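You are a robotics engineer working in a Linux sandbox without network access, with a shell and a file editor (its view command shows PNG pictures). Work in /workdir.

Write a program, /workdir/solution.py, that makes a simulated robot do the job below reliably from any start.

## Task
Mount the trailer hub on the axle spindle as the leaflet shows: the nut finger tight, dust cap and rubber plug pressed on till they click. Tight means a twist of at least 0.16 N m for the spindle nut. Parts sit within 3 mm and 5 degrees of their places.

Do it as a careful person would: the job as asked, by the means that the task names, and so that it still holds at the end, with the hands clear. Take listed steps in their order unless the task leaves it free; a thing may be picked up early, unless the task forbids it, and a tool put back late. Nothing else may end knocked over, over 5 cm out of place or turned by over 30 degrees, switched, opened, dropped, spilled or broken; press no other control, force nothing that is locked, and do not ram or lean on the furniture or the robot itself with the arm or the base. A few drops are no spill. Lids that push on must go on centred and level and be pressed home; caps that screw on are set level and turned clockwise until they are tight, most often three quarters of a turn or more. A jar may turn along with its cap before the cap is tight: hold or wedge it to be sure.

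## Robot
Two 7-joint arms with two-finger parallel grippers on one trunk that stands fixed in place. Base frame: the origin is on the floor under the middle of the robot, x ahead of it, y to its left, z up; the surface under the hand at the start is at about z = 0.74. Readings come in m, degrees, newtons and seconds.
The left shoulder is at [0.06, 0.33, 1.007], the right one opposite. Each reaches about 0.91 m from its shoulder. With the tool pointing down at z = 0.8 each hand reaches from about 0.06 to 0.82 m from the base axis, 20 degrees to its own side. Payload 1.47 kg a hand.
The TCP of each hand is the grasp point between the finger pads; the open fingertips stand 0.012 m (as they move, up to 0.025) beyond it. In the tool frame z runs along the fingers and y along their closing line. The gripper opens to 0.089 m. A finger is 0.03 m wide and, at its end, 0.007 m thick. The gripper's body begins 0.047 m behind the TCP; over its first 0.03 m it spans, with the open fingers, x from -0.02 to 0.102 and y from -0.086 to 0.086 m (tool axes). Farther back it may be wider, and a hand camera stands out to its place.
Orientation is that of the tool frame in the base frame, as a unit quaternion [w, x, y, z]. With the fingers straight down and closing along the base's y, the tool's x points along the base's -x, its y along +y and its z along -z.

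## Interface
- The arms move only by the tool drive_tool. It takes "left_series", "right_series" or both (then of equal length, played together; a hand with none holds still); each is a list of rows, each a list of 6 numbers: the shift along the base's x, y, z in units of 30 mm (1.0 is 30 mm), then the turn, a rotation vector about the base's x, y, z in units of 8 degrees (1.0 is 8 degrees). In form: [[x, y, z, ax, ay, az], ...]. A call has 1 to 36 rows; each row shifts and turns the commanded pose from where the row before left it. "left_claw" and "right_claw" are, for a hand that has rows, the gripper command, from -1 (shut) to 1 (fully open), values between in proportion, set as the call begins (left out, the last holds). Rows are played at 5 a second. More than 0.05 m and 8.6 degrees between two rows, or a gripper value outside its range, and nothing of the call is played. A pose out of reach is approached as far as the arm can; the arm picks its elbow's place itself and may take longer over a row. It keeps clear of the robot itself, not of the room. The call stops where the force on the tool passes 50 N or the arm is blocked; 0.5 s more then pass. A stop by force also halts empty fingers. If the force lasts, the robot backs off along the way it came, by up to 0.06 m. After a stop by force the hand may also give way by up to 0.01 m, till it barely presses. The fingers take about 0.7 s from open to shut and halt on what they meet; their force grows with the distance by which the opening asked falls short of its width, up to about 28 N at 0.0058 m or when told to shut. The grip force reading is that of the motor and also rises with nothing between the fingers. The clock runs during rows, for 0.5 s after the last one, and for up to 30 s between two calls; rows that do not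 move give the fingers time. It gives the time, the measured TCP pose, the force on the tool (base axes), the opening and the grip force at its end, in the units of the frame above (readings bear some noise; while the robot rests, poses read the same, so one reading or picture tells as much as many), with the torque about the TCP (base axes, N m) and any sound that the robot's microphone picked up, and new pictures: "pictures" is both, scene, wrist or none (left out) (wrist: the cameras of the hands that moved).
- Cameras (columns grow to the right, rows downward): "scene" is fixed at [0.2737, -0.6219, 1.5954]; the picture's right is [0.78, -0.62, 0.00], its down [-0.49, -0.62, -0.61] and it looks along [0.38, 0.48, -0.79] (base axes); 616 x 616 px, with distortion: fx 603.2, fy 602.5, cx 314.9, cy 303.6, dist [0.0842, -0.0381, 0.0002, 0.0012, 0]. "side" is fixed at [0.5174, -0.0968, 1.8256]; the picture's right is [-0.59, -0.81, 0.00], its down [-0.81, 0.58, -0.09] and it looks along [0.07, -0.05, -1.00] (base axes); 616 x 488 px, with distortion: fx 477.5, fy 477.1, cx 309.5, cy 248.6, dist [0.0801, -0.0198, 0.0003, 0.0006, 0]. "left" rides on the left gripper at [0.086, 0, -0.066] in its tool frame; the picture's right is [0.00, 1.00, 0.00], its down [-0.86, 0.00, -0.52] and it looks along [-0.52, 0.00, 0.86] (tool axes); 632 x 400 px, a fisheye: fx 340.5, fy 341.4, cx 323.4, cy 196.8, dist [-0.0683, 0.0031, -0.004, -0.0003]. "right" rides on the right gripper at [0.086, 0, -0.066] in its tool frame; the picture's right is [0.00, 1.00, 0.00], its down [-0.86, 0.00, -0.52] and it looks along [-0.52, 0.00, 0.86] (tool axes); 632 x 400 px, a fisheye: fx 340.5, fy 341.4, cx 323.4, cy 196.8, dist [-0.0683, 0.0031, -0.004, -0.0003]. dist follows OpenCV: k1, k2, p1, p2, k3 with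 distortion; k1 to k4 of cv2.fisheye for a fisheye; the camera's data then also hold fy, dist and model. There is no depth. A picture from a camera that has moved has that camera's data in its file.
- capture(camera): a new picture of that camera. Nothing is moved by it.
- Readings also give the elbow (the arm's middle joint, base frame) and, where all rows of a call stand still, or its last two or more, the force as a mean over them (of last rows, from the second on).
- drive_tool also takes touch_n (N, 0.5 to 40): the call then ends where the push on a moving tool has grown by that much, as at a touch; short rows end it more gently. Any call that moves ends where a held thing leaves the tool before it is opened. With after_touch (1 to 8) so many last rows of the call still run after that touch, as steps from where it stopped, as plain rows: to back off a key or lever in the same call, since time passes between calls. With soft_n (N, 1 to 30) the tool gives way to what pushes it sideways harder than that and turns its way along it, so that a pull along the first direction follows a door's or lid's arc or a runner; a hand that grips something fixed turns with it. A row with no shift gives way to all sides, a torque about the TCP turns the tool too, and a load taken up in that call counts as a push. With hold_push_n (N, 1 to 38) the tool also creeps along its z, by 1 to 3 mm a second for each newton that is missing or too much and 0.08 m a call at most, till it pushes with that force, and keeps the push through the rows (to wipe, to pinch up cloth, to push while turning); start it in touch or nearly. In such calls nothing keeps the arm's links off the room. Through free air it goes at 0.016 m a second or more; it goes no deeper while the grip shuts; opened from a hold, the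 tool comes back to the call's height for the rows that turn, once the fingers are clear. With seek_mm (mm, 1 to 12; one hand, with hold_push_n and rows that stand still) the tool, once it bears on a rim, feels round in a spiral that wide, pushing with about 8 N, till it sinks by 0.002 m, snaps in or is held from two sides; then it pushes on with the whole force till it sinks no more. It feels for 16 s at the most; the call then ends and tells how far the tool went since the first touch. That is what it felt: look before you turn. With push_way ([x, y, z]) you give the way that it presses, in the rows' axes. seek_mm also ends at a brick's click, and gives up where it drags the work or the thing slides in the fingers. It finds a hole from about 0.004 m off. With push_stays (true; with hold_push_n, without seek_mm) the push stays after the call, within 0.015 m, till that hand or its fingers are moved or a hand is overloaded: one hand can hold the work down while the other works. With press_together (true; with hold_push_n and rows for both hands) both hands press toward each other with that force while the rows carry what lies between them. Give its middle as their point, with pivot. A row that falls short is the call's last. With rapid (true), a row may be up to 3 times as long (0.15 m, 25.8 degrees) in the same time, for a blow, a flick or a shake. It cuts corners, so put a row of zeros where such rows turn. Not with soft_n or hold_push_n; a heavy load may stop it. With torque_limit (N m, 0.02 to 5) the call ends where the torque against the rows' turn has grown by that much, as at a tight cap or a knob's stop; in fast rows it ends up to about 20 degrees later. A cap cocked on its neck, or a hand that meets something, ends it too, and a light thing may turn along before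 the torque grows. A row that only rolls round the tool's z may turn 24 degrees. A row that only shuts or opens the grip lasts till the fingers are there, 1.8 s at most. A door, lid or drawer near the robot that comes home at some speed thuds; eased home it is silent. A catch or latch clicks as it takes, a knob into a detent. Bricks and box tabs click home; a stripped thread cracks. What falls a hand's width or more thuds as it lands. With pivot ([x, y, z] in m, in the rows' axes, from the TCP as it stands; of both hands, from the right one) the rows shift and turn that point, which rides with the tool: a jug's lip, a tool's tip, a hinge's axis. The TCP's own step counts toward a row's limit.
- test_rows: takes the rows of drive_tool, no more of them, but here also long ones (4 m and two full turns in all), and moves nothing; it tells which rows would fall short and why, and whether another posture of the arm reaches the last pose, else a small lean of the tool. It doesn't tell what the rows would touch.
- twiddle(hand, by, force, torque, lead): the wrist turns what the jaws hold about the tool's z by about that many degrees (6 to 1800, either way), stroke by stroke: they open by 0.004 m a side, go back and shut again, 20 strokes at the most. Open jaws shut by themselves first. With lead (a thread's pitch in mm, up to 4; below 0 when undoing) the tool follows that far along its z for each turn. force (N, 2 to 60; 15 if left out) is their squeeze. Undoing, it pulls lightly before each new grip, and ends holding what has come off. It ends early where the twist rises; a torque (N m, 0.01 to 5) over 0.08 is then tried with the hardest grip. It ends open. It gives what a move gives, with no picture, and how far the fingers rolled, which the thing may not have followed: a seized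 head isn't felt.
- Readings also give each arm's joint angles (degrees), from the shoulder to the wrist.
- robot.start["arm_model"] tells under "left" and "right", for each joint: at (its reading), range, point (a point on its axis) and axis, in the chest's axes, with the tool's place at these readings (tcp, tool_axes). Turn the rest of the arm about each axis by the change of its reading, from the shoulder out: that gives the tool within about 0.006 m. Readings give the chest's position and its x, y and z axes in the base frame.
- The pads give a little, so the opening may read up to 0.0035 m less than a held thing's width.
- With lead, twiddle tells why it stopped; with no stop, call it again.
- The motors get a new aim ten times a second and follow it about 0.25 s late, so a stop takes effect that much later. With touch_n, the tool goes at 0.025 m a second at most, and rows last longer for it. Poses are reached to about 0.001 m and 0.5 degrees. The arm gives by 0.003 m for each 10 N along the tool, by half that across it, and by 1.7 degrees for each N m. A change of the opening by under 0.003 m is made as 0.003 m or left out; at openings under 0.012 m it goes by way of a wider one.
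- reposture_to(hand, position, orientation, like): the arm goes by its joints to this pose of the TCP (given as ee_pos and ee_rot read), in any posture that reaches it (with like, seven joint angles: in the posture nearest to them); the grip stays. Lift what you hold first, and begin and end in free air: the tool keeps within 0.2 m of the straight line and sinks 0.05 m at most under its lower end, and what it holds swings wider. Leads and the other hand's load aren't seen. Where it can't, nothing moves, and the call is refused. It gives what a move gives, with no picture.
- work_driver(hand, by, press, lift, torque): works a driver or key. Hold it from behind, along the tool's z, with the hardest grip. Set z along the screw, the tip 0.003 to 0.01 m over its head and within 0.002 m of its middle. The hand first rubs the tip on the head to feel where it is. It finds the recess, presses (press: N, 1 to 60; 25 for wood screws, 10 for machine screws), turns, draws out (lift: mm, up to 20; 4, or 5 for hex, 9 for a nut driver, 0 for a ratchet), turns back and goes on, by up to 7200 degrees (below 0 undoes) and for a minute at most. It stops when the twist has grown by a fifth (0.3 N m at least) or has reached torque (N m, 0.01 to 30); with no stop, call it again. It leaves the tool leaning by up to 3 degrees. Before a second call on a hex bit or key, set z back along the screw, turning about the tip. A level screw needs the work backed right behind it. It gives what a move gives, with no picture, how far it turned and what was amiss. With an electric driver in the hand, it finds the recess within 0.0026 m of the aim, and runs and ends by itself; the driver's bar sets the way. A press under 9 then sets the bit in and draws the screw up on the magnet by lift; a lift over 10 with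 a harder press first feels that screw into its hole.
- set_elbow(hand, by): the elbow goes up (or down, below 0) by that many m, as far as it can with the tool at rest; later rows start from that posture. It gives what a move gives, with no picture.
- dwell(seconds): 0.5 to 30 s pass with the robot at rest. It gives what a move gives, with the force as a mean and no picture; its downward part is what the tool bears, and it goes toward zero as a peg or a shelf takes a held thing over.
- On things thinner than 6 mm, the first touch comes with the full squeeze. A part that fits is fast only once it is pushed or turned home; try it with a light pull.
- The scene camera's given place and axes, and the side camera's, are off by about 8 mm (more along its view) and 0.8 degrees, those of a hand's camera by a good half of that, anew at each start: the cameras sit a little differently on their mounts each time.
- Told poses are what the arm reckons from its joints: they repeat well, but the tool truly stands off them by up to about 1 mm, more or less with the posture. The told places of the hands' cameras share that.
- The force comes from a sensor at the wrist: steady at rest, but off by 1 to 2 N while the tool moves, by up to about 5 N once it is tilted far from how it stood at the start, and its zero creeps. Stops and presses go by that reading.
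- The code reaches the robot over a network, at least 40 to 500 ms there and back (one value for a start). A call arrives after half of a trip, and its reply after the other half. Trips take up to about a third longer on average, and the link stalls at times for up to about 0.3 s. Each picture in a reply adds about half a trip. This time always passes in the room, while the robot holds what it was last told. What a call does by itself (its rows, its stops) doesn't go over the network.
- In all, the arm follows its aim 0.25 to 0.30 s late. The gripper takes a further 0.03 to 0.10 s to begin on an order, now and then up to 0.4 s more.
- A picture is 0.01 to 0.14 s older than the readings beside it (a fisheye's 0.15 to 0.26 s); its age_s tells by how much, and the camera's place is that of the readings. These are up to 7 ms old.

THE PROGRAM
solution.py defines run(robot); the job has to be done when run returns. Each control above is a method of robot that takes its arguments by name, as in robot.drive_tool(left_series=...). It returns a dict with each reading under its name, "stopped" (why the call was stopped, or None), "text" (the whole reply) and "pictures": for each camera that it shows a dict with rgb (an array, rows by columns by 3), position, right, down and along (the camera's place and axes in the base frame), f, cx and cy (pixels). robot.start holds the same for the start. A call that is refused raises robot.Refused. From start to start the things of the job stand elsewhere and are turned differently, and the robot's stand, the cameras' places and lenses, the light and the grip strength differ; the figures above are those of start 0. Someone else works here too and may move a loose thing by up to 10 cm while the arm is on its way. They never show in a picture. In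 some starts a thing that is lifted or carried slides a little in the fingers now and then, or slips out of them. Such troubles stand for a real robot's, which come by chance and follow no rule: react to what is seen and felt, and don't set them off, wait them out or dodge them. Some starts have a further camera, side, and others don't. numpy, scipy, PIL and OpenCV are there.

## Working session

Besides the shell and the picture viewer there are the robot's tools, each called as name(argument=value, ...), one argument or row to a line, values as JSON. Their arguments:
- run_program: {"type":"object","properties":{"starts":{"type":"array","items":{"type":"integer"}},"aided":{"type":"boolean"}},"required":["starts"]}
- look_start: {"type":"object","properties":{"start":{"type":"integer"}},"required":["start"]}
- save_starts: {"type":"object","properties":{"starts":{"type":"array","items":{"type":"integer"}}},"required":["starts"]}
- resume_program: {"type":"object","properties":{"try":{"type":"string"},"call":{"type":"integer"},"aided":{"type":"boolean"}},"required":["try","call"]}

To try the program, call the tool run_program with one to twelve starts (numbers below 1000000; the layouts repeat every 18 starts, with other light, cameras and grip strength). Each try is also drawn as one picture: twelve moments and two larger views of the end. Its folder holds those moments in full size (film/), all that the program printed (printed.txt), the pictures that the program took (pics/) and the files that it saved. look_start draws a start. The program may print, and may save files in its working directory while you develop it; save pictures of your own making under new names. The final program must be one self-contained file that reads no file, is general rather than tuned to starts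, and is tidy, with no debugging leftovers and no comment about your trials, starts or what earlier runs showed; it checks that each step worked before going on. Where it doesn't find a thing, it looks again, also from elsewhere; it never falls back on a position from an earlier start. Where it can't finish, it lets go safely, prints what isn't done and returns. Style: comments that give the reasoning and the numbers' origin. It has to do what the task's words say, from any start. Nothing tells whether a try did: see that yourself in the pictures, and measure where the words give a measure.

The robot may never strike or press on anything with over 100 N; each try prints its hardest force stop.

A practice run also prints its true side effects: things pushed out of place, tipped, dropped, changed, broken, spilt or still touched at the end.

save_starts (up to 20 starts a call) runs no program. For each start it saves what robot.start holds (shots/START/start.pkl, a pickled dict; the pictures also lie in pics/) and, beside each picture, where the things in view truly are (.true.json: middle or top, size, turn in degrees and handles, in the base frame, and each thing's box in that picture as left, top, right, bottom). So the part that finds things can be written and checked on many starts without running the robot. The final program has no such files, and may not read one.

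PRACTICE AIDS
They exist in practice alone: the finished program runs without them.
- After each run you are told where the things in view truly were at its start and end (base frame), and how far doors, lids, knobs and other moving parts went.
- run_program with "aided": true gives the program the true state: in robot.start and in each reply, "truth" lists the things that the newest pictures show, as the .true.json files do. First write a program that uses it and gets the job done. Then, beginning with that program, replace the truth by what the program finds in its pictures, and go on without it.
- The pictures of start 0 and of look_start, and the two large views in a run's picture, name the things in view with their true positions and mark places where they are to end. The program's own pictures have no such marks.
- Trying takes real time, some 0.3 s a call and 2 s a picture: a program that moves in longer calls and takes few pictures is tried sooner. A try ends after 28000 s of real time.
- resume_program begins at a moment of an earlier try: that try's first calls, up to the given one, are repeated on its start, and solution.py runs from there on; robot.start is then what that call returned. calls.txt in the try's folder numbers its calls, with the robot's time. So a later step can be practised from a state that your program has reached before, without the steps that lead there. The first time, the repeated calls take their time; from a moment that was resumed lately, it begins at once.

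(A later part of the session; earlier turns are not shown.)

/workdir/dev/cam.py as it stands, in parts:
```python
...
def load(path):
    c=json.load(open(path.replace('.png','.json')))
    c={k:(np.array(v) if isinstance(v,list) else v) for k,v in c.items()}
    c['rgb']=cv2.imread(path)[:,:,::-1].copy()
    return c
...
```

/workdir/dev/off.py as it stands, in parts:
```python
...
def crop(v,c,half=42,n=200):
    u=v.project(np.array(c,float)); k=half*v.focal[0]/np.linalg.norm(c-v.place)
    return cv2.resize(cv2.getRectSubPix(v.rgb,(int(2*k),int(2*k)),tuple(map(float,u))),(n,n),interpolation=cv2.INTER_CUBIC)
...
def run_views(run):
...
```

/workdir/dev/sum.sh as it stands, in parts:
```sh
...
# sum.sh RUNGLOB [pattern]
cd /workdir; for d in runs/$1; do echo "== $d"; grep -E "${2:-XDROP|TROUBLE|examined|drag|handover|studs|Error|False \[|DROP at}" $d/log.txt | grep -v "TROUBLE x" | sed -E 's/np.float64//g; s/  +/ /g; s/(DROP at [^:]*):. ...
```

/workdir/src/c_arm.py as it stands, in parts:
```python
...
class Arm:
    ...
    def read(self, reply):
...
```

run_program(
  starts=[144,145,146,147,148,149],
  aided=true,
)

```text
start 144: the program ran to its end; ended at 886 s after 354 calls; force stops 0; side effects: none; picture: runs/025_start144/film.png
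truly, at the start (base frame, m): grease seal middle [0.552, -0.434, 0.744], turned -68.0 degrees; large bearing middle [0.412, -0.046, 0.748], turned -76.0 degrees; trailer hub middle [0.699, 0.032, 0.778], turned -153.0 degrees; small bearing middle [0.724, -0.15, 0.747], turned -45.0 degrees; thrust washer middle [0.66, -0.295, 0.762], turned -99.0 degrees; nut retainer middle [0.427, -0.189, 0.745], turned 73.0 degrees; spindle nut middle [0.689, 0.216, 0.747], turned -44.0 degrees; dust cap middle [0.509, -0.186, 0.76], turned 91.0 degrees; grease plug middle [0.538, 0.057, 0.746], turned -69.0 degrees
truly, at the end (base frame, m): grease seal middle [0.61, -0.081, 0.789], turned -41.0 degrees; large bearing middle [0.61, -0.08, 0.802], turned -101.0 degrees; trailer hub middle [0.61, 0.016, 0.784], turned -159.0 degrees; small bearing middle [0.724, -0.15, 0.747], turned -45.0 degrees; thrust washer middle [0.66, -0.295, 0.762], turned -99.0 degrees; nut retainer middle [0.427, -0.189, 0.745], turned 73.0 degrees; spindle nut middle [0.689, 0.216, 0.747], turned -44.0 degrees; dust cap middle [0.509, -0.186, 0.76], turned 91.0 degrees; grease plug middle [0.538, 0.057, 0.746], turned -69.0 degrees
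Not done, as the fingers met something on their way down to the hub. Still to be mounted: hub, small bearing, washer, nut, nut retainer, dust cap, rubber plug
354 calls; ['140 TROUBLE a part slipped out of the left hand', '178 TROUBLE a part slipped out of the right hand', '214 TROUBLE the fingers met something on their way down to the hub', '249 TROUBLE the hub has not followed the fingers', '282 TROUBLE the fingers met something on their way down to the hub', '318 TROUBLE the hub has not followed the fingers']

start 145: the program ran to its end; ended at 833 s after 395 calls; force stops 0; side effects: none; picture: runs/025_start145/film.png
truly, at the start (base frame, m): grease seal middle [0.676, -0.284, 0.744], turned -28.0 degrees; large bearing middle [0.437, 0.216, 0.748], turned 11.0 degrees; trailer hub middle [0.628, 0.269, 0.778], turned -168.0 degrees; small bearing middle [0.701, -0.175, 0.747], turned 97.0 degrees; thrust washer middle [0.602, -0.128, 0.762], turned -63.0 degrees; nut retainer middle [0.551, -0.388, 0.745], turned -125.0 degrees; spindle nut middle [0.574, 0.15, 0.747], turned 78.0 degrees; dust cap middle [0.437, -0.245, 0.76], turned 127.0 degrees; grease plug middle [0.436, 0.056, 0.746], turned -142.0 degrees
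truly, at the end (base frame, m): grease seal middle [0.609, 0.02, 0.789], turned 5.0 degrees; large bearing middle [0.61, 0.02, 0.802], turned 5.0 degrees; trailer hub middle [0.609, 0.02, 0.824], turned -178.0 degrees; small bearing middle [0.61, 0.02, 0.855], turned 118.0 degrees; thrust washer middle [0.61, 0.019, 0.864], turned -47.0 degrees; nut retainer middle [0.61, 0.02, 0.878], turned -85.0 degrees; spindle nut middle [0.61, 0.02, 0.874], turned -59.0 degrees; dust cap middle [0.609, 0.02, 0.877], turned 148.0 degrees; grease plug middle [0.609, 0.02, 0.901], turned -132.0 degrees
All parts are mounted.
395 calls; ['162 TROUBLE the small bearing is not in the hand']

start 146: the program ran to its end; ended at 1252 s after 554 calls; force stops 0; side effects: none; picture: runs/025_start146/film.png
truly, at the start (base frame, m): grease seal middle [0.604, -0.412, 0.744], turned 107.0 degrees; large bearing middle [0.639, 0.433, 0.748], turned 4.0 degrees; trailer hub middle [0.459, -0.053, 0.778], turned -76.0 degrees; small bearing middle [0.692, -0.396, 0.747], turned 58.0 degrees; thrust washer middle [0.604, -0.177, 0.762], turned -108.0 degrees; nut retainer middle [0.399, -0.37, 0.745], turned 148.0 degrees; spindle nut middle [0.68, 0.316, 0.747], turned 36.0 degrees; dust cap middle [0.72, -0.2, 0.76], turned -173.0 degrees; grease plug middle [0.694, 0.126, 0.746], turned -21.0 degrees
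truly, at the end (base frame, m): grease seal middle [0.61, -0.03, 0.789], turned 139.0 degrees; large bearing middle [0.61, -0.03, 0.802], turned -45.0 degrees; trailer hub middle [0.61, -0.029, 0.824], turned -75.0 degrees; small bearing middle [0.61, -0.03, 0.855], turned 104.0 degrees; thrust washer middle [0.61, -0.03, 0.864], turned -46.0 degrees; nut retainer middle [0.61, -0.03, 0.878], turned -169.0 degrees; spindle nut middle [0.61, -0.03, 0.874], turned -11.0 degrees; dust cap middle [0.61, -0.029, 0.877], turned -161.0 degrees; grease plug middle [0.61, -0.029, 0.901], turned -32.0 degrees
All parts are mounted.
554 calls; ['109 TROUBLE the fingers met something on their way down to the large bearing', '152 TROUBLE a part slipped out of the left hand', '275 TROUBLE a part slipped out of the right hand', '433 TROUBLE a part slipped out of the right hand']

start 147: the program ran to its end; ended at 878 s after 408 calls; force stops 0; side effects: none; picture: runs/025_start147/film.png
truly, at the start (base frame, m): grease seal middle [0.456, -0.304, 0.744], turned 75.0 degrees; large bearing middle [0.732, 0.247, 0.748], turned 119.0 degrees; trailer hub middle [0.526, 0.159, 0.778], turned 96.0 degrees; small bearing middle [0.539, -0.085, 0.747], turned 103.0 degrees; thrust washer middle [0.526, -0.204, 0.762], turned -68.0 degrees; nut retainer middle [0.708, -0.165, 0.745], turned 6.0 degrees; spindle nut middle [0.678, 0.166, 0.747], turned -101.0 degrees; dust cap middle [0.589, -0.337, 0.76], turned 125.0 degrees; grease plug middle [0.554, 0.314, 0.746], turned 105.0 degrees; washer rest middle [0.526, -0.204, 0.75], turned -68.0 degrees
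truly, at the end (base frame, m): grease seal middle [0.61, 0.02, 0.789], turned 152.0 degrees; large bearing middle [0.61, 0.02, 0.802], turned 100.0 degrees; trailer hub middle [0.611, 0.02, 0.824], turned 92.0 degrees; small bearing middle [0.61, 0.02, 0.855], turned 164.0 degrees; thrust washer middle [0.61, 0.02, 0.864], turned -46.0 degrees; nut retainer middle [0.61, 0.02, 0.878], turned 16.0 degrees; spindle nut middle [0.61, 0.02, 0.874], turned -115.0 degrees; dust cap middle [0.611, 0.02, 0.877], turned 155.0 degrees; grease plug middle [0.611, 0.02, 0.901], turned 75.0 degrees; washer rest middle [0.526, -0.204, 0.75], turned -68.0 degrees
All parts are mounted.
408 calls; ['83 TROUBLE the grease seal is not in the hand']

start 148: the program ran to its end; ended at 1275 s after 512 calls; force stops 0; side effects: none; picture: runs/025_start148/film.png
truly, at the start (base frame, m): grease seal middle [0.625, -0.317, 0.744], turned -78.0 degrees; large bearing middle [0.487, -0.084, 0.748], turned -178.0 degrees; trailer hub middle [0.685, 0.177, 0.778], turned 169.0 degrees; small bearing middle [0.712, -0.228, 0.747], turned -153.0 degrees; thrust washer middle [0.538, -0.2, 0.762], turned -109.0 degrees; nut retainer middle [0.401, -0.05, 0.745], turned -56.0 degrees; spindle nut middle [0.5, 0.295, 0.747], turned -80.0 degrees; dust cap middle [0.418, -0.224, 0.76], turned -74.0 degrees; grease plug middle [0.508, 0.236, 0.746], turned 13.0 degrees; washer rest middle [0.538, -0.2, 0.75], turned -109.0 degrees
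truly, at the end (base frame, m): grease seal middle [0.609, -0.03, 0.789], turned -40.0 degrees; large bearing middle [0.61, -0.03, 0.802], turned 166.0 degrees; trailer hub middle [0.609, -0.03, 0.824], turned -178.0 degrees; small bearing middle [0.61, -0.03, 0.855], turned -137.0 degrees; thrust washer middle [0.61, -0.03, 0.864], turned -78.0 degrees; nut retainer middle [0.61, -0.031, 0.878], turned -57.0 degrees; spindle nut middle [0.61, -0.03, 0.874], turned -60.0 degrees; dust cap middle [0.609, -0.03, 0.877], turned -64.0 degrees; grease plug middle [0.609, -0.029, 0.901], turned -1.0 degrees; washer rest middle [0.538, -0.2, 0.75], turned -109.0 degrees
All parts are mounted.
512 calls; ['396 TROUBLE the rubber plug does not sit in its place']

start 149: the program ran to its end; ended at 840 s after 395 calls; force stops 0; side effects: none; picture: runs/025_start149/film.png
truly, at the start (base frame, m): grease seal middle [0.445, -0.435, 0.744], turned -138.0 degrees; large bearing middle [0.444, 0.071, 0.748], turned 151.0 degrees; trailer hub middle [0.604, 0.121, 0.778], turned -128.0 degrees; small bearing middle [0.635, -0.234, 0.747], turned -20.0 degrees; thrust washer middle [0.586, -0.355, 0.762], turned -104.0 degrees; nut retainer middle [0.465, -0.539, 0.745], turned 152.0 degrees; spindle nut middle [0.438, 0.31, 0.747], turned 27.0 degrees; dust cap middle [0.439, -0.254, 0.76], turned 34.0 degrees; grease plug middle [0.608, -0.013, 0.746], turned 58.0 degrees; washer rest middle [0.586, -0.355, 0.75], turned -104.0 degrees
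truly, at the end (base frame, m): grease seal middle [0.51, -0.131, 0.789], turned -95.0 degrees; trailer hub middle [0.51, -0.131, 0.824], turned -176.0 degrees; small bearing middle [0.51, -0.13, 0.855], turned -10.0 degrees; thrust washer middle [0.51, -0.13, 0.864], turned -107.0 degrees; nut retainer middle [0.511, -0.13, 0.878], turned -158.0 degrees; spindle nut middle [0.51, -0.13, 0.874], turned -13.0 degrees; dust cap middle [0.51, -0.131, 0.877], turned 44.0 degrees; grease plug middle [0.51, -0.131, 0.901], turned 48.0 degrees; washer rest middle [0.586, -0.355, 0.75], turned -104.0 degrees
All parts are mounted.
395 calls; ['108 TROUBLE the large bearing is not in the hand']
```

```bash
cd /workdir; sed -n '/choose hub/,$p' runs/025_start144/log.txt | sed -E 's/np.float64//g; s/  +/ /g' | cut -c1-260 | head -70
```

```text
122 choose hub left [700.14 29.04 813.74 115.39 -10. ] True [-16.68 0. 72.56] -10
127 traced [699. 34. 739.38] [699.3 33.23 740.67] 0.73 err [-0.8 -0.8 -1.3] t0
134 gripped 56.20 28.30 [-16.62 -0. 72.12]
 139 [play<move] heard: thud / stopped in row 4 (left hand): the held thing left the tool; the commanded pose is now the measured one
 DROP at [0.6507, -0.0357, 0.9818] [0.3406, -0.4406, 1.0394]: grease seal [610 -80 789] t0; large bearing [610 -80 802] t0; trailer hub [615 11 785] t13; small bearing [ 724 -150 747] t0; thrust washer [ 660 -295 762] t0; nut retainer [ 427 -189 745] t0; spind
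140 TROUBLE a part slipped out of the left hand
157 stray [617. -3.] 0.7298091
164 pose hub [617. -3. 739.38] [(True, 0.38, array([613.87, 3.44, 748.73]), 12, 0.79), (False, 0.31, array([614.11, 3.28, 747.55]), 12, 0.51), (True, 0.28, array([615.5 , -6.67, 740.61]), 24, 0.34)]
164 examined hub True [613.87 3.44 748.73] 12.45 err [-4. -6.5 -2.2] t13
164 choose hub right [614.23 5.58 826.59 -99.45 0. ] False [-2.16 0. 77.86] -12.27
164 ease right [-126.2, -42.6, 142.6, 70.0, 25.1, 75.3, -122.7]
166 eased [-20.7, -35.6, -0.6, 136.4, -0.2, 79.1, 0.2]
170 traced [613.87 3.44 748.73] [613.56 2.82 748.11] 0.80 err [-8.3 -0. -1.6] t13
176 gripped 56.20 27.80 [-2.92 0. 77.67]
176 spot [ 530.35 200.35 815.9 -135. -12.27]
 177 [play<move] stopped in row 4 (right hand): the held thing left the tool; the commanded pose is now the measured one
 DROP at [0.34, 0.4396, 1.0405] [0.6134, 0.0052, 0.9039]: grease seal [610 -81 789] t0; large bearing [610 -80 802] t0; trailer hub [609 16 784] t11; small bearing [ 724 -150 747] t0; thrust washer [ 660 -295 762] t0; nut retainer [ 427 -189 745] t0; spindle n
178 TROUBLE a part slipped out of the right hand
196 stray [607. 31.] 0.7392071
203 pose hub [607. 31. 739.38] [(True, 0.41, array([612.94, 8.76, 744.23]), 13, 0.37), (False, 0.37, array([609.98, 9.12, 745.83]), 12, 0.41), (False, 0.26, array([608.95, 17.24, 751.66]), 1, 0.41)]
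203 examined hub True [612.94 8.76 744.23] 12.91 err [-6.6 5. 1.3] t11
203 choose hub right [613.01 9.75 821.98 -94.13 0. ] False [-0.99 0. 77.75] -11.22
208 traced [612.94 8.76 744.23] [610.73 7.23 743.75] 0.38 err [-8.6 2.4 1.8] t11
214 TROUBLE the fingers met something on their way down to the hub
231 stray [603. 25.] 0.7116006
232 ease left [42.8, -54.4, -41.6, 133.9, -32.7, 91.8, 35.9]
233 eased [-20.8, -35.3, -0.5, 136.4, -0.3, 78.8, 0.7]
239 pose hub [603. 25. 739.38] [(True, 0.46, array([609.74, 9.95, 747.66]), 11, 0.72), (False, 0.41, array([610.18, 9.57, 745.84]), 12, 0.42), (True, 0.3, array([609.29, 16.83, 745.83]), 1, 0.39)]
239 examined hub True [609.74 9.95 747.66] 10.72 err [ 4.1 -4.4 -2.2] t11
239 drag hub left [609.65 24.27 847.57 160. 0. ] [-25. 43.3 0. ]
249 pose hub [584.74 53.25 739.38] []
249 TROUBLE the hub has not followed the fingers
265 stray [613. -1.] 0.7265786
272 pose hub [613. -1. 739.38] [(True, 0.4, array([607.99, 9.45, 747.38]), 11, 0.81), (False, 0.34, array([608.06, 9. , 746.16]), 11, 0.56)]
272 examined hub True [607.99 9.45 747.38] 10.73 err [ 6.1 3.2 -1.9] t11
272 choose hub right [ 607.79 9.34 825.62 -150.02 0. ] False [ 0.23 0. 78.23] -5.41
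276 traced [607.99 9.45 747.38] [607.22 9.2 745.96] 0.85 err [-5.8 4.5 -0.4] t11
282 TROUBLE the fingers met something on their way down to the hub
299 stray [603. 25.] 0.70279
306 pose hub [603. 25. 739.38] [(True, 0.45, array([609.77, 9.69, 747.52]), 11, 0.79), (False, 0.42, array([610.15, 9.27, 745.75]), 12, 0.4), (True, 0.31, array([608.82, 15.59, 745.13]), 2, 0.38)]
306 examined hub True [609.77 9.69 747.52] 10.73 err [ 4.3 -4.6 -2. ] t11
306 drag hub left [609.69 24.03 847.43 160. 0. ] [-25. 43.3 0. ]
306 ease left [-129.5, -35.6, 149.9, 78.4, 18.0, 71.0, -120.3]
308 eased [-20.8, -35.8, -0.4, 136.7, -0.5, 78.7, 0.6]
318 pose hub [584.77 52.99 739.38] []
318 TROUBLE the hub has not followed the fingers
334 stray [613. -1.] 0.7256975
341 pose hub [613. -1. 739.38] [(True, 0.4, array([607.89, 9.32, 747.72]), 11, 0.81), (False, 0.31, array([612.94, 9.67, 745.96]), 13, 0.33)]
341 examined hub True [607.89 9.32 747.72] 10.81 err [-2.6 -6.5 -2.2] t11
341 choose hub right [ 607.73 9.22 825.94 -150.06 0. ] False [ 0.19 0. 78.22] -5.45
345 traced [607.89 9.32 747.72] [607.23 9. 745.54] 0.83 err [-5.9 4.7 -0. ] t11
351 TROUBLE the fingers met something on their way down to the hub
END grease seal [610 -81 789] t0; large bearing [610 -80 802] t0; trailer hub [610 16 784] t11; small bearing [ 724 -150 747] t0; thrust washer [ 660 -295 762] t0; nut retainer [ 427 -189 745] t0; spindle nut [689 216 747] t0; dust cap [ 509 -186 760] t0; grea
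```

View /workdir/runs/025_start144/film.png

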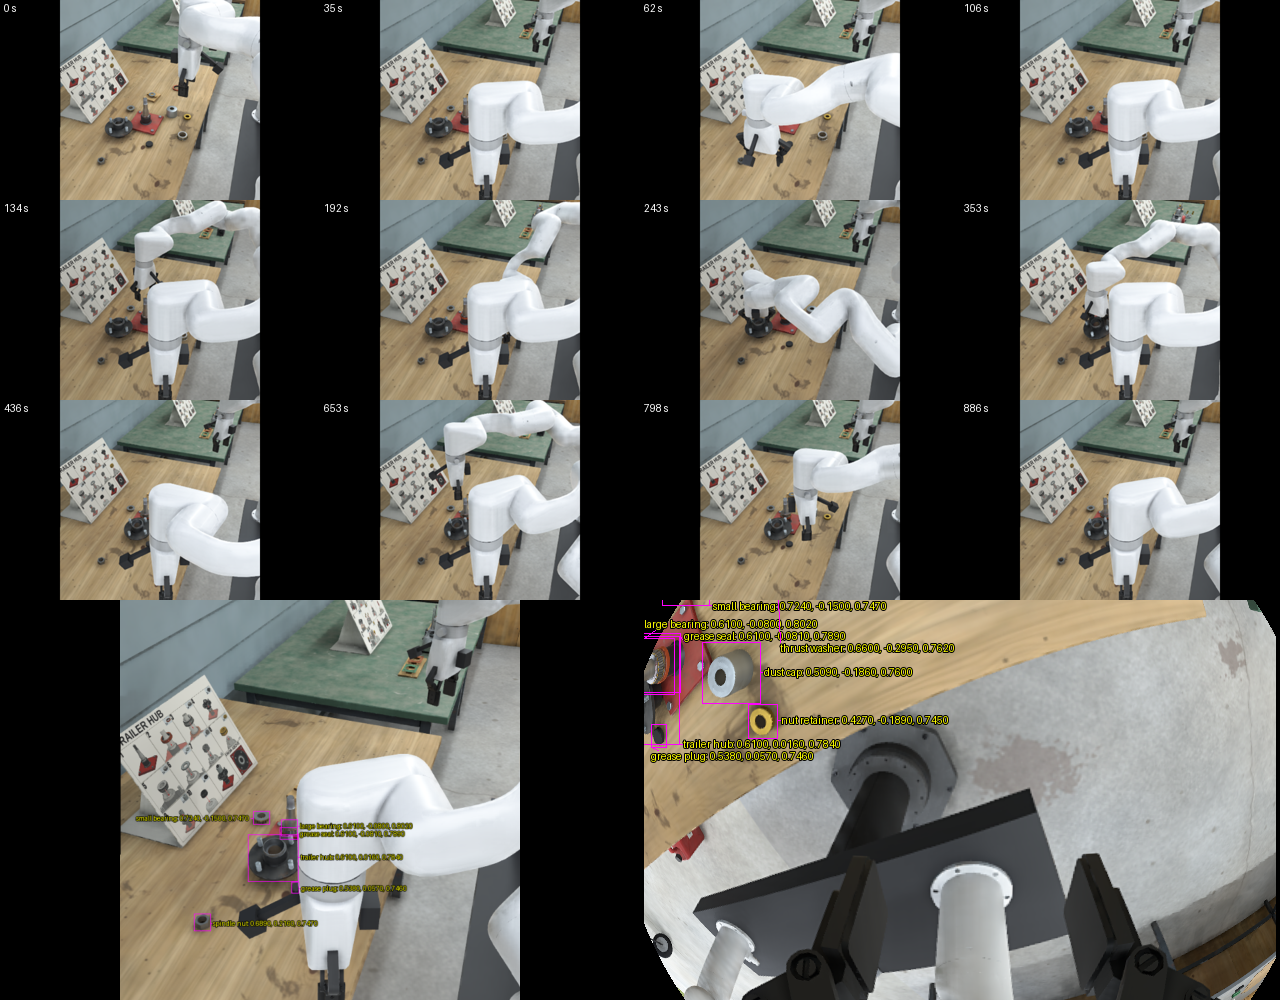

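```bash
cd /workdir && cat dev/slides.py; python3 - <<'E'
import pickle,glob,re,numpy as np
np.set_printoptions(precision=0,suppress=True)
for d in sorted(glob.glob('runs/0[12]*_start*')):
    try: log=open(d+'/log.txt').read(); calls=pickle.load(open(d+'/calls.pkl','rb'))
    except Exception: continue
    if 'XDROP' in log: continue
    last=None
    for l in log.split('\n'):
        m=re.match(r'(\d+) choose (.*?) (left|right) (.*)',l)
        if m: last=m
        if ('TROUBLE a part slipped' in l or 'is not in the hand' in l) and last:
            n=int(l.split()[0]); h=last.group(3)
            seq=[(c[0],c[2][1],c[2][2],np.round(np.array(c[4][h+'_ee_pos'])*1000),round(1000*c[4][h+'_grip_width'],1),c[4][h+'_grasp_force']) for c in calls if int(last.group(1))<c[0]<=n and c[1]=='drive_tool']
            g=max([i for i,s in enumerate(seq) if s[1]=='grip' and s[2]=='take'],default=None)
            if g is None: continue
            print(d[5:],last.group(2),h,re.sub(r' +',' ',last.group(4))[-28:],'|',' '.join(f"{s[3]}{s[4]}/{s[5]:.0f}" for s in seq[g:g+6]))
E
```

```text
import pickle,sys,glob,numpy as np
from scipy.spatial.transform import Rotation
np.set_printoptions(precision=1,suppress=True,linewidth=200)
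for d in sorted(sum([glob.glob(f'/workdir/runs/{a}_start*') for a in sys.argv[1:]],[])):
    try: calls=pickle.load(open(d+'/calls.pkl','rb'))
    except Exception: continue
    last={}; 
    for n,nm,who,kw,r in calls:
        if nm=='capture' or 'left_ee_pos' not in r: continue
        for h in('left','right'):
            tcp=1000*np.array(r[h+'_ee_pos']); R=Rotation.from_quat(np.roll(r[h+'_ee_rot'],-1))
            ts=[t for t in r.get('truth',[]) if 'tilt' in t and np.linalg.norm(1000*np.array(t['centre'])-tcp)<45]
            w=1000*r[h+'_grip_width']
            if nm=='twiddle' or not ts: last.pop(h,None); continue
            t=min(ts,key=lambda t:np.linalg.norm(1000*np.array(t['centre'])-tcp)); o=R.inv().apply(1000*np.array(t['centre'])-tcp)
            if h in last and last[h][0]==t['name'] and abs(w-last[h][2])<2 and r[h+'_grasp_force']>3 and not any(k in kw for k in ('touch_n','hold_push_n')) and w<60 and (t['tilt']>3 or np.linalg.norm(o-last[h][1])>2.5):
                print(d[-12:],n,t['name'],'slide',o-last[h][1],'tilt',t['tilt'],'moved',tcp-last[h][3],'w %.1f>%.1f'%(last[h][2],w),(r['stopped'] or '')[:20])
            last[h]=(t['name'],o,w,tcp)
```

```bash
cd /workdir && ls runs | tr '\n' ' '; echo; ls runs/025_start144 runs/019* | head -30; grep -c . runs/*/log.txt | tr '\n' ' ' | cut -c1-1500
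```

```text
002_start0 003_start0 004_start0 005_start0 006_start0 007_start0 008_start0 009_start0 010_start0 011_start108 011_start109 011_start110 011_start111 011_start112 011_start113 011_start114 011_start115 011_start116 011_start117 011_start118 011_start119 012_start120 013_start120 014_start120 015_start120 016_start126 016_start127 016_start128 016_start129 016_start130 016_start131 016_start132 016_start133 016_start134 017_start126 018_start127 018_start128 018_start129 018_start130 018_start132 018_start135 019_start127 019_start131 019_start134 020_start127 020_start131 020_start134 020_start139 020_start140 020_start141 021_start131 021_start135 021_start142 021_start143 022_start131 022_start142 023_start131 023_start142 024_start131 024_start136 024_start137 024_start142 025_start144 025_start145 025_start146 025_start147 025_start148 025_start149 
runs/019_start127:
calls.pkl
calls.txt
film
film.png
log.txt
pics
printed.txt
solution.py

runs/019_start131:
calls.pkl
calls.txt
film
film.png
log.txt
pics
printed.txt
solution.py

runs/019_start134:
calls.pkl
calls.txt
film
film.png
log.txt
pics
printed.txt
solution.py

runs/012_start120/log.txt:2 runs/013_start120/log.txt:51 runs/014_start120/log.txt:20 runs/015_start120/log.txt:95 runs/016_start126/log.txt:116 runs/016_start127/log.txt:154 runs/016_start128/log.txt:81 runs/016_start129/log.txt:120 runs/016_start130/log.txt:151 runs/016_start131/log.txt:139 runs/016_start132/log.txt:98 runs/016_start133/log.txt:53 runs/016_start134/log.txt:59 runs/019_start127/log.txt:96 runs/019_start131/log.txt:115 runs/019_start134/log.txt:78 runs/020_start127/log.txt:105 runs/020_start134/log.txt:144 runs/020_start139/log.txt:148 runs/020_start140/log.txt:78 runs/020_start141/log.txt:140 runs/021_start131/log.txt:92 runs/021_start135/log.txt:642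 runs/021_start142/log.txt:92 runs/021_start143/log.txt:93 runs/022_start131/log.txt:58 runs/022_start142/log.txt:47 runs/023_start131/log.txt:105 runs/023_start142/log.txt:75 runs/024_start131/log.txt:72 runs/024_start136/log.txt:112 runs/024_start137/log.txt:335 runs/024_start142/log.txt:100 runs/025_start144/log.txt:83 runs/025_start145/log.txt:101 runs/025_start146/log.txt:145 runs/025_start147/log.txt:106 runs/025_start148/log.txt:128 runs/025_start149/log.txt:102 
```

```bash
cd /workdir && cat > dev/slips.py <<'E'
import pickle,glob,re,sys,numpy as np
np.set_printoptions(precision=0,suppress=True)
picks={}
for d in sorted(sum([glob.glob(f'/workdir/runs/{a}_start*') for a in sys.argv[1:]],[])):
    try: log=open(d+'/log.txt').read(); calls=pickle.load(open(d+'/calls.pkl','rb'))
    except Exception: continue
    if 'XDROP' in log: continue
    last=None
    for l in log.split('\n'):
        m=re.match(r'(\d+) choose (.*?) (left|right) (.*)',l)
        if m: last=m
        if last and ' gripped ' in l: picks.setdefault(last.group(2),[0,0])[0]+=1
        if ('TROUBLE a part slipped' in l or 'is not in the hand' in l) and last:
            n=int(l.split()[0]); h=last.group(3)
            seq=[(c[0],c[2][2],c[2][3],np.round(np.array(c[4][h+'_ee_pos'])*1000),round(1000*c[4][h+'_grip_width'],1),c[4][h+'_grasp_force'],c[4]['time_s']) for c in calls if int(last.group(1))<c[0]<=n and c[1]=='drive_tool']
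            g=max([i for i,s in enumerate(seq) if s[1]=='grip' and s[2] in('take','pick')],default=None)
            if g is None: continue
            picks.setdefault(last.group(2),[0,0])[1]+=1
            print(d[14:],last.group(2)[:9],h[0],'|',' '.join(f"{s[3]-seq[g][3]}{s[4]}/{s[5]:.0f}@{s[6]-seq[g][6]:.0f}" for s in seq[g:g+7]).replace('. ',' ').replace('.]',']').replace('  ',' ')[:210])
print(picks)
E
python3 dev/slips.py '01*' '02*'
```

```text
019_start131 nut l | [0 0 0]26.7/28@0 [ 0 0 57]19.5/0@2
019_start134 hub l | [0 0 0]73.1/0@0
019_start134 washer r | [0 0 0]37.3/27@0 [ 1 -1 38]37.3/28@2 [ 40 116 37]37.3/27@4 [ 40 114 146]37.3/27@6 [ 66 192 145]30.8/0@7
019_start134 washer r | [0 0 0]55.9/0@0
019_start134 washer r | [0 0 0]55.9/0@0
019_start134 washer r | [0 0 0]56.4/0@0
019_start134 washer r | [0 0 0]55.9/0@0
019_start134 washer r | [0 0 0]56.4/0@0
020_start134 nut r | [0 0 0]26.9/27@0 [ 0 0 57]26.9/27@2 [ 54 -14 56]26.9/28@4 [ 54 -13 165]20.5/0@5
020_start139 small bea r | [0 0 0]44.7/22@0 [ 1 0 57]35.7/0@2
020_start139 small bea r | [0 0 0]44.3/22@0 [ 0  1 144]35.7/0@2
020_start139 rubber pl l | [0 0 0]31.3/8@0 [ 0 0 36]27.5/0@2
020_start140 washer r | [0 0 0]37.2/21@0 [ 0 -1 37]37.2/22@2 [30 44 37]31.2/0@4
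020_start141 nut retai r | [0 0 0]36.4/17@0 [-1 0 56]36.4/16@2 [ 52 253 57]30.1/0@5
021_start135 grease se r | [0 0 0]73.9/0@0
021_start135 grease se r | [0 0 0]46.4/6@0 [-3 -1 86]44.5/2@3 [ 0 1 93]44.5/2@4 [165 204 92]44.8/2@8 [165 203 165]44.8/2@10 [201 249 164]44.8/2@11 [201 249 162]44.8/2@13
021_start135 nut r | [0 0 0]26.9/27@0 [ 0 1 57]19.5/0@2
021_start143 hub r | [0 0 0]55.7/28@0 [ 1 -1 60]44.4/0@2
021_start143 hub r | [0 0 0]56.0/28@0 [ 1 -1 56]55.1/27@3 [ 29 -69 56]54.5/26@4 [ 30 -69 164]54.5/26@7 [ 67 -155 167]44.7/0@9
023_start131 nut retai r | [0 0 0]54.9/0@0
025_start144 hub l | [0 0 0]56.2/28@0 [ 0 0 54]53.8/26@2 [ 0 0 58]53.8/26@4 [-24 -32 57]53.8/25@5 [-24 -31 164]53.8/26@7 [-49 -66 169]44.9/0@9
025_start144 hub r | [0 0 0]56.2/28@0 [ 0 -1 78]44.5/0@1
025_start145 small bea r | [0 0 0]60.8/0@0
025_start146 large bea l | [0 0 0]52.0/19@0 [ 0 0 52]45.2/0@1
025_start146 small bea r | [0 0 0]44.4/20@0 [ 0 -1 55]36.0/0@1
025_start146 dust cap r | [0 0 0]56.4/16@0 [ 0 0 36]56.4/17@2 [-32 48 36]52.8/1@3
025_start147 grease se r | [0 0 0]73.5/0@0
025_start149 large bea r | [0 0 0]70.7/0@0
{'grease seal': [26, 3], 'large bearing': [27, 2], 'hub': [32, 5], 'small bearing': [22, 4], 'washer': [16, 7], 'nut': [18, 3], 'nut retainer': [18, 2], 'dust cap': [18, 1], 'rubber plug': [36, 1]}
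```

```bash
cd /workdir && cat > dev/hubs.py <<'E'
import pickle,glob,re,sys,numpy as np
from scipy.spatial.transform import Rotation
np.set_printoptions(precision=0,suppress=True)
for d in sorted(sum([glob.glob(f'/workdir/runs/{a}_start*') for a in sys.argv[1:]],[])):
    try: log=open(d+'/log.txt').read(); calls=pickle.load(open(d+'/calls.pkl','rb'))
    except Exception: continue
    last=None
    for l in log.split('\n'):
        m=re.match(r'(\d+) choose (.*?) (left|right) (.*)',l)
        if m: last=m
        if last and ' gripped ' in l and last.group(2)=='hub':
            n=int(l.split()[0]); h=last.group(3); out=[]
            for c in calls:
                if n<=c[0]<n+9 and c[1]=='drive_tool':
                    r=c[4]; tcp=1000*np.array(r[h+'_ee_pos']); R=Rotation.from_quat(np.roll(r[h+'_ee_rot'],-1))
                    t=[t for t in r.get('truth',[]) if t['name']=='trailer hub']
                    o=R.inv().apply(1000*np.array(t[0]['centre'])-tcp) if t else None
                    out.append(f"{1000*r[h+'_grip_width']:.1f}/{r[h+'_grasp_force']:.0f}"+(f"({o[0]:.0f},{o[2]:.0f},t{t[0]['tilt']})" if t else ''))
                    if c[2][2]=='grip' and c[0]>n: break
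            print(d[14:],h[0],last.group(4).split()[-1],' '.join(out[:6]))
E
python3 dev/hubs.py '019' '02*'
```

```text
021_start131 l 0 56.1/28(-0,37,t0) 56.1/28(0,36,t1) 56.1/28(0,39,t1) 56.1/27(-0,39,t1) 56.1/28(-0,40,t1) 56.1/28(0,39,t1)
021_start135 l 0 56.0/28(-0,34,t0) 56.0/28(0,34,t0) 56.0/28(-1,34,t0) 56.0/28(-0,34,t0) 56.0/28(-0,34,t1) 56.0/27(-0,34,t1)
021_start142 r 0 55.6/28(1,36,t0) 55.6/28(2,35,t0) 55.6/28(1,35,t1) 55.6/28(1,35,t1) 55.6/28(1,36,t1) 55.6/28(2,35,t1)
021_start143 r 0 56.0/28(0,35,t0) 55.7/28(1,43,t1) 55.7/28(0,43,t0) 55.7/28(1,43,t0) 55.7/28(0,43,t0) 55.7/28(1,43,t0)
021_start143 r 0 55.7/28(1,34,t0) 44.4/0(18,95,t0) 67.6/0(18,95,t0)
021_start143 r 0 56.0/28(1,34,t0) 55.1/28(0,44,t1) 55.1/28(1,43,t0) 55.1/28(0,43,t0) 55.1/27(0,43,t0) 55.1/28(0,43,t0)
021_start143 r 0 56.0/28(1,35,t0) 55.1/27(1,43,t1) 54.5/26(4,45,t5) 54.5/26(3,45,t5) 44.7/0(-53,195,t157) 67.9/0(-50,200,t180)
022_start142 r 0 56.0/28 55.6/28 55.6/28 55.6/28
023_start131 l 0 56.1/29(-0,34,t0) 56.1/28(-0,34,t0) 56.1/28(1,35,t1) 56.1/28(1,35,t1) 56.1/28(-0,34,t89) 56.1/28(-0,34,t89)
023_start131 r 0 66.0/25(0,32,t180) 56.7/0(-8,151,t179) 79.5/0(-7,153,t180)
023_start142 r 0 56.0/28(2,35,t0) 56.0/28(2,35,t1) 56.0/28(2,35,t1) 56.0/28(2,35,t1) 56.0/28(2,35,t90) 56.0/28(2,35,t90)
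024_start136 r 0 56.0/27(-1,34,t0) 56.0/28(-0,35,t1) 56.0/28(-1,35,t1) 61.6/0(-46,78,t49)
024_start137 l 0 55.9/28(1,34,t0) 55.9/28(1,35,t1) 55.9/28(1,35,t1) 55.9/28(1,35,t1) 61.6/0(-4,194,t178)
024_start137 l 0 65.9/25(-0,27,t180) 65.6/25(1,28,t179) 65.6/24(1,28,t178) 65.6/25(1,28,t178) 65.6/24(1,29,t89) 65.6/25(1,29,t89)
024_start142 r 0 55.6/28 55.6/28 55.6/28 55.6/28 55.6/28 61.6/0
024_start142 r 0 66.4/28 65.6/25 65.6/25 65.6/25 65.6/25 65.6/25
025_start144 l -10 56.2/28(-9,33,t0) 53.8/26(-11,47,t2) 53.8/26(-11,47,t2) 53.8/25(-11,48,t2) 53.8/26(-11,50,t2) 44.9/0(-88,184,t13)
025_start144 r -12.27 56.2/28(5,41,t13) 44.5/0(10,120,t11) 67.5/0(10,120,t11)
025_start145 l 0 56.0/28(-1,35,t0) 56.0/28(-0,35,t1) 56.0/28(-1,35,t1) 56.0/28(-0,35,t1) 56.0/28(-0,34,t1) 56.0/28(-0,35,t1)
025_start146 r 0 54.8/28(0,36,t0) 54.0/26(1,36,t1) 54.0/26(2,37,t1) 54.0/27(1,37,t1) 54.0/27(1,37,t1) 54.0/27(2,37,t1)
025_start147 l 0 56.0/28(0,34,t0) 56.0/28(0,35,t0) 56.0/28(1,35,t1) 56.0/28(-0,35,t1) 56.0/28(0,34,t1) 56.0/28(0,35,t1)
025_start148 l 0 56.1/28(1,36,t0) 56.1/28(1,35,t1) 56.1/28(1,36,t0) 56.1/28(1,36,t0) 56.1/28(1,36,t0) 56.1/28(1,36,t0)
025_start149 l 0 56.0/28(0,34,t0) 56.0/28(1,34,t1) 56.0/28(1,35,t1) 56.0/28(1,34,t1) 56.0/28(1,35,t1) 56.0/28(1,35,t1)
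```

```bash
cd /workdir && python3 dev/slides.py 020 021 025 | grep -v "left the\|stopped" | cut -c1-150 | awk '!/tilt (8|9|17|18)[0-9]/' | head -60
```

```text
020_start127 366 grease plug slide [ 0.  -0.   7.3] tilt 0 moved [-0.1  0.   7.3] w 0.0>0.0 
020_start139 509 grease plug slide [-0.7  0.1  6.6] tilt 0 moved [ 0.6 -0.3  6.6] w 0.0>0.0 
020_start141 204 trailer hub slide [ 0.9 -0.1  4.2] tilt 0 moved [ -15.  -352.2   -1.8] w 56.0>56.0 
020_start141 468 grease plug slide [ 0.3 -0.   0.3] tilt 6 moved [-1.3  0.1 16.3] w 32.0>32.0 
020_start141 470 grease plug slide [-0.5 -0.1 -0. ] tilt 5 moved [ 0.7 -1.8  3. ] w 32.0>32.0 
020_start141 471 grease plug slide [ 0.2 -0.4  0. ] tilt 5 moved [ 0.6 -1.3 -3. ] w 32.0>32.0 
020_start141 472 grease plug slide [ 0.5  0.5 -0.9] tilt 5 moved [-0.2  1.6 -2.9] w 32.0>32.0 
020_start141 473 grease plug slide [ 0.  -0.4  0.6] tilt 5 moved [-0.2 -0.3 -2.4] w 32.0>32.0 
020_start141 474 grease plug slide [ 0.1 -0.1 -0.3] tilt 5 moved [-0.1  0.  -3.3] w 32.0>32.0 
020_start141 496 grease plug slide [-0.1  0.   5.9] tilt 0 moved [0.1 0.1 5.9] w 0.0>0.0 
021_start131 137 trailer hub slide [0.  0.2 2.6] tilt 1 moved [ -58.  -152.9   -0.4] w 56.1>56.1 
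021_start131 350 grease plug slide [0.1 0.1 6.5] tilt 0 moved [-0.1 -0.3  6.5] w 0.0>0.0 
021_start135 402 large bearing slide [0.1 0.  2.8] tilt 0 moved [ 110.7 -308.2   -0.2] w 52.5>51.2 
021_start135 630 nut retainer slide [ 0.3 -0.1  0.2] tilt 4 moved [-0.3  0.1  4.2] w 36.0>36.0 
021_start135 718 grease plug slide [ 0.6 -0.5  0.4] tilt 7 moved [-0.4  0.8 18.4] w 32.3>32.3 
021_start135 720 grease plug slide [-0.4  0.3 -0.6] tilt 7 moved [ 1.6  0.2 -3.6] w 32.3>32.3 
021_start135 721 grease plug slide [0.2 0.3 0.3] tilt 7 moved [-0.2 -0.3 -1.7] w 32.3>32.3 
021_start135 722 grease plug slide [-0.3 -0.5 -0.4] tilt 7 moved [-0.7 -0.5 -3.4] w 32.3>32.3 
021_start135 723 grease plug slide [0.  0.1 0.2] tilt 7 moved [ 0.9  0.9 -2.8] w 32.3>32.3 
021_start135 745 grease plug slide [0.1 0.1 6.7] tilt 0 moved [-0.1  0.1  6.7] w 0.0>0.0 
021_start142 334 grease plug slide [-0.1 -0.   5.8] tilt 0 moved [0.  0.  5.8] w 0.0>0.0 
021_start143 120 trailer hub slide [0.4 0.4 8.1] tilt 1 moved [ 0.7 -0.7 56.1] w 56.0>55.7 
021_start143 259 trailer hub slide [-0.4 -0.4  9.2] tilt 1 moved [ 0.7 -0.4 55.2] w 56.0>55.1 
021_start143 295 trailer hub slide [ 0.2 -1.   8.1] tilt 1 moved [ 0.6 -0.7 56.1] w 56.0>55.1 
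025_start145 388 grease plug slide [-0.  -0.1  6.8] tilt 0 moved [ 0.  -0.1  6.8] w 0.0>0.0 
025_start146 221 large bearing slide [-0.1  0.3  4.1] tilt 1 moved [ -43.1 -422.5    0.1] w 50.8>48.8 
025_start146 350 thrust washer slide [-0.5  0.2  0.1] tilt 5 moved [-0.7  0.4  2.1] w 36.4>36.4 
025_start146 371 spindle nut slide [ 0.1 -0.4  4.8] tilt 1 moved [ -47.2 -229.7   -0.2] w 26.8>26.8 
025_start146 404 nut retainer slide [-0.  -0.1  6.7] tilt 0 moved [ 0.  -0.1 56.7] w 36.8>36.8 
025_start146 547 grease plug slide [-0.4  1.1  6.8] tilt 0 moved [0.7 0.5 6.8] w 0.0>0.0 
025_start147 387 grease plug slide [-0.6  2.6  0.5] tilt 0 moved [1.8 2.  0.5] w 0.0>0.0 
025_start147 401 grease plug slide [0.1 0.  6.3] tilt 0 moved [-0.1  0.1  6.3] w 0.0>0.0 
025_start148 222 spindle nut slide [-0.1  0.2  3.3] tilt 0 moved [  76.  -225.2    0.3] w 26.7>26.7 
025_start148 290 nut retainer slide [ 0.4 -0.6  0.4] tilt 16 moved [-2.3 -0.2 25.4] w 38.4>38.4 
025_start148 292 nut retainer slide [ 0.6  0.3 -1. ] tilt 16 moved [0.9 0.4 1. ] w 38.4>38.4 
025_start148 293 nut retainer slide [0.1 0.1 0.9] tilt 16 moved [-0.1 -0.1 -0.1] w 38.4>38.4 
025_start148 294 nut retainer slide [0. 0. 0.] tilt 16 moved [0. 0. 0.] w 38.4>38.4 
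025_start148 295 nut retainer slide [0. 0. 0.] tilt 16 moved [0. 0. 0.] w 38.4>38.4 
025_start148 378 grease plug slide [ 2.5  0.6 -0.3] tilt 0 moved [-1.7  1.9 -0.3] w 0.0>0.0 
025_start148 392 grease plug slide [0.  0.3 6.7] tilt 0 moved [0.1 0.3 6.7] w 0.0>0.0 
025_start148 465 grease plug slide [-0.5  0.1  5.5] tilt 0 moved [0.3 0.3 5.5] w 0.0>0.0 
025_start148 505 grease plug slide [-0.9 -0.   5.1] tilt 1 moved [0.8 0.4 5.1] w 0.0>0.0 
025_start149 388 grease plug slide [-0.7 -1.2  5. ] tilt 0 moved [ 1.1 -0.8  5. ] w 0.0>0.0 
```

```bash
cd /workdir && cat > /tmp/a.py <<'E'
def note(*a): pass
exec(open('/workdir/dev/off.py').read())
ims=[]
calls,W,get=run_views('024_start136')
ks=[k for k in W if k<=261][-3:]
for k in ks: ims.append(crop(get(k),np.array([520,-118,791.]),85,400))
calls,W,get=run_views('025_start144')
ks=[k for k in W if k<=239][-3:]
im2=[crop(get(k),np.array([610,16,784.]),85,400) for k in ks]
cv2.imwrite('/workdir/v/a.png',np.vstack([np.hstack(ims),np.hstack(im2)])[...,::-1])
E
python3 /tmp/a.py
```

```text
(no output)
```

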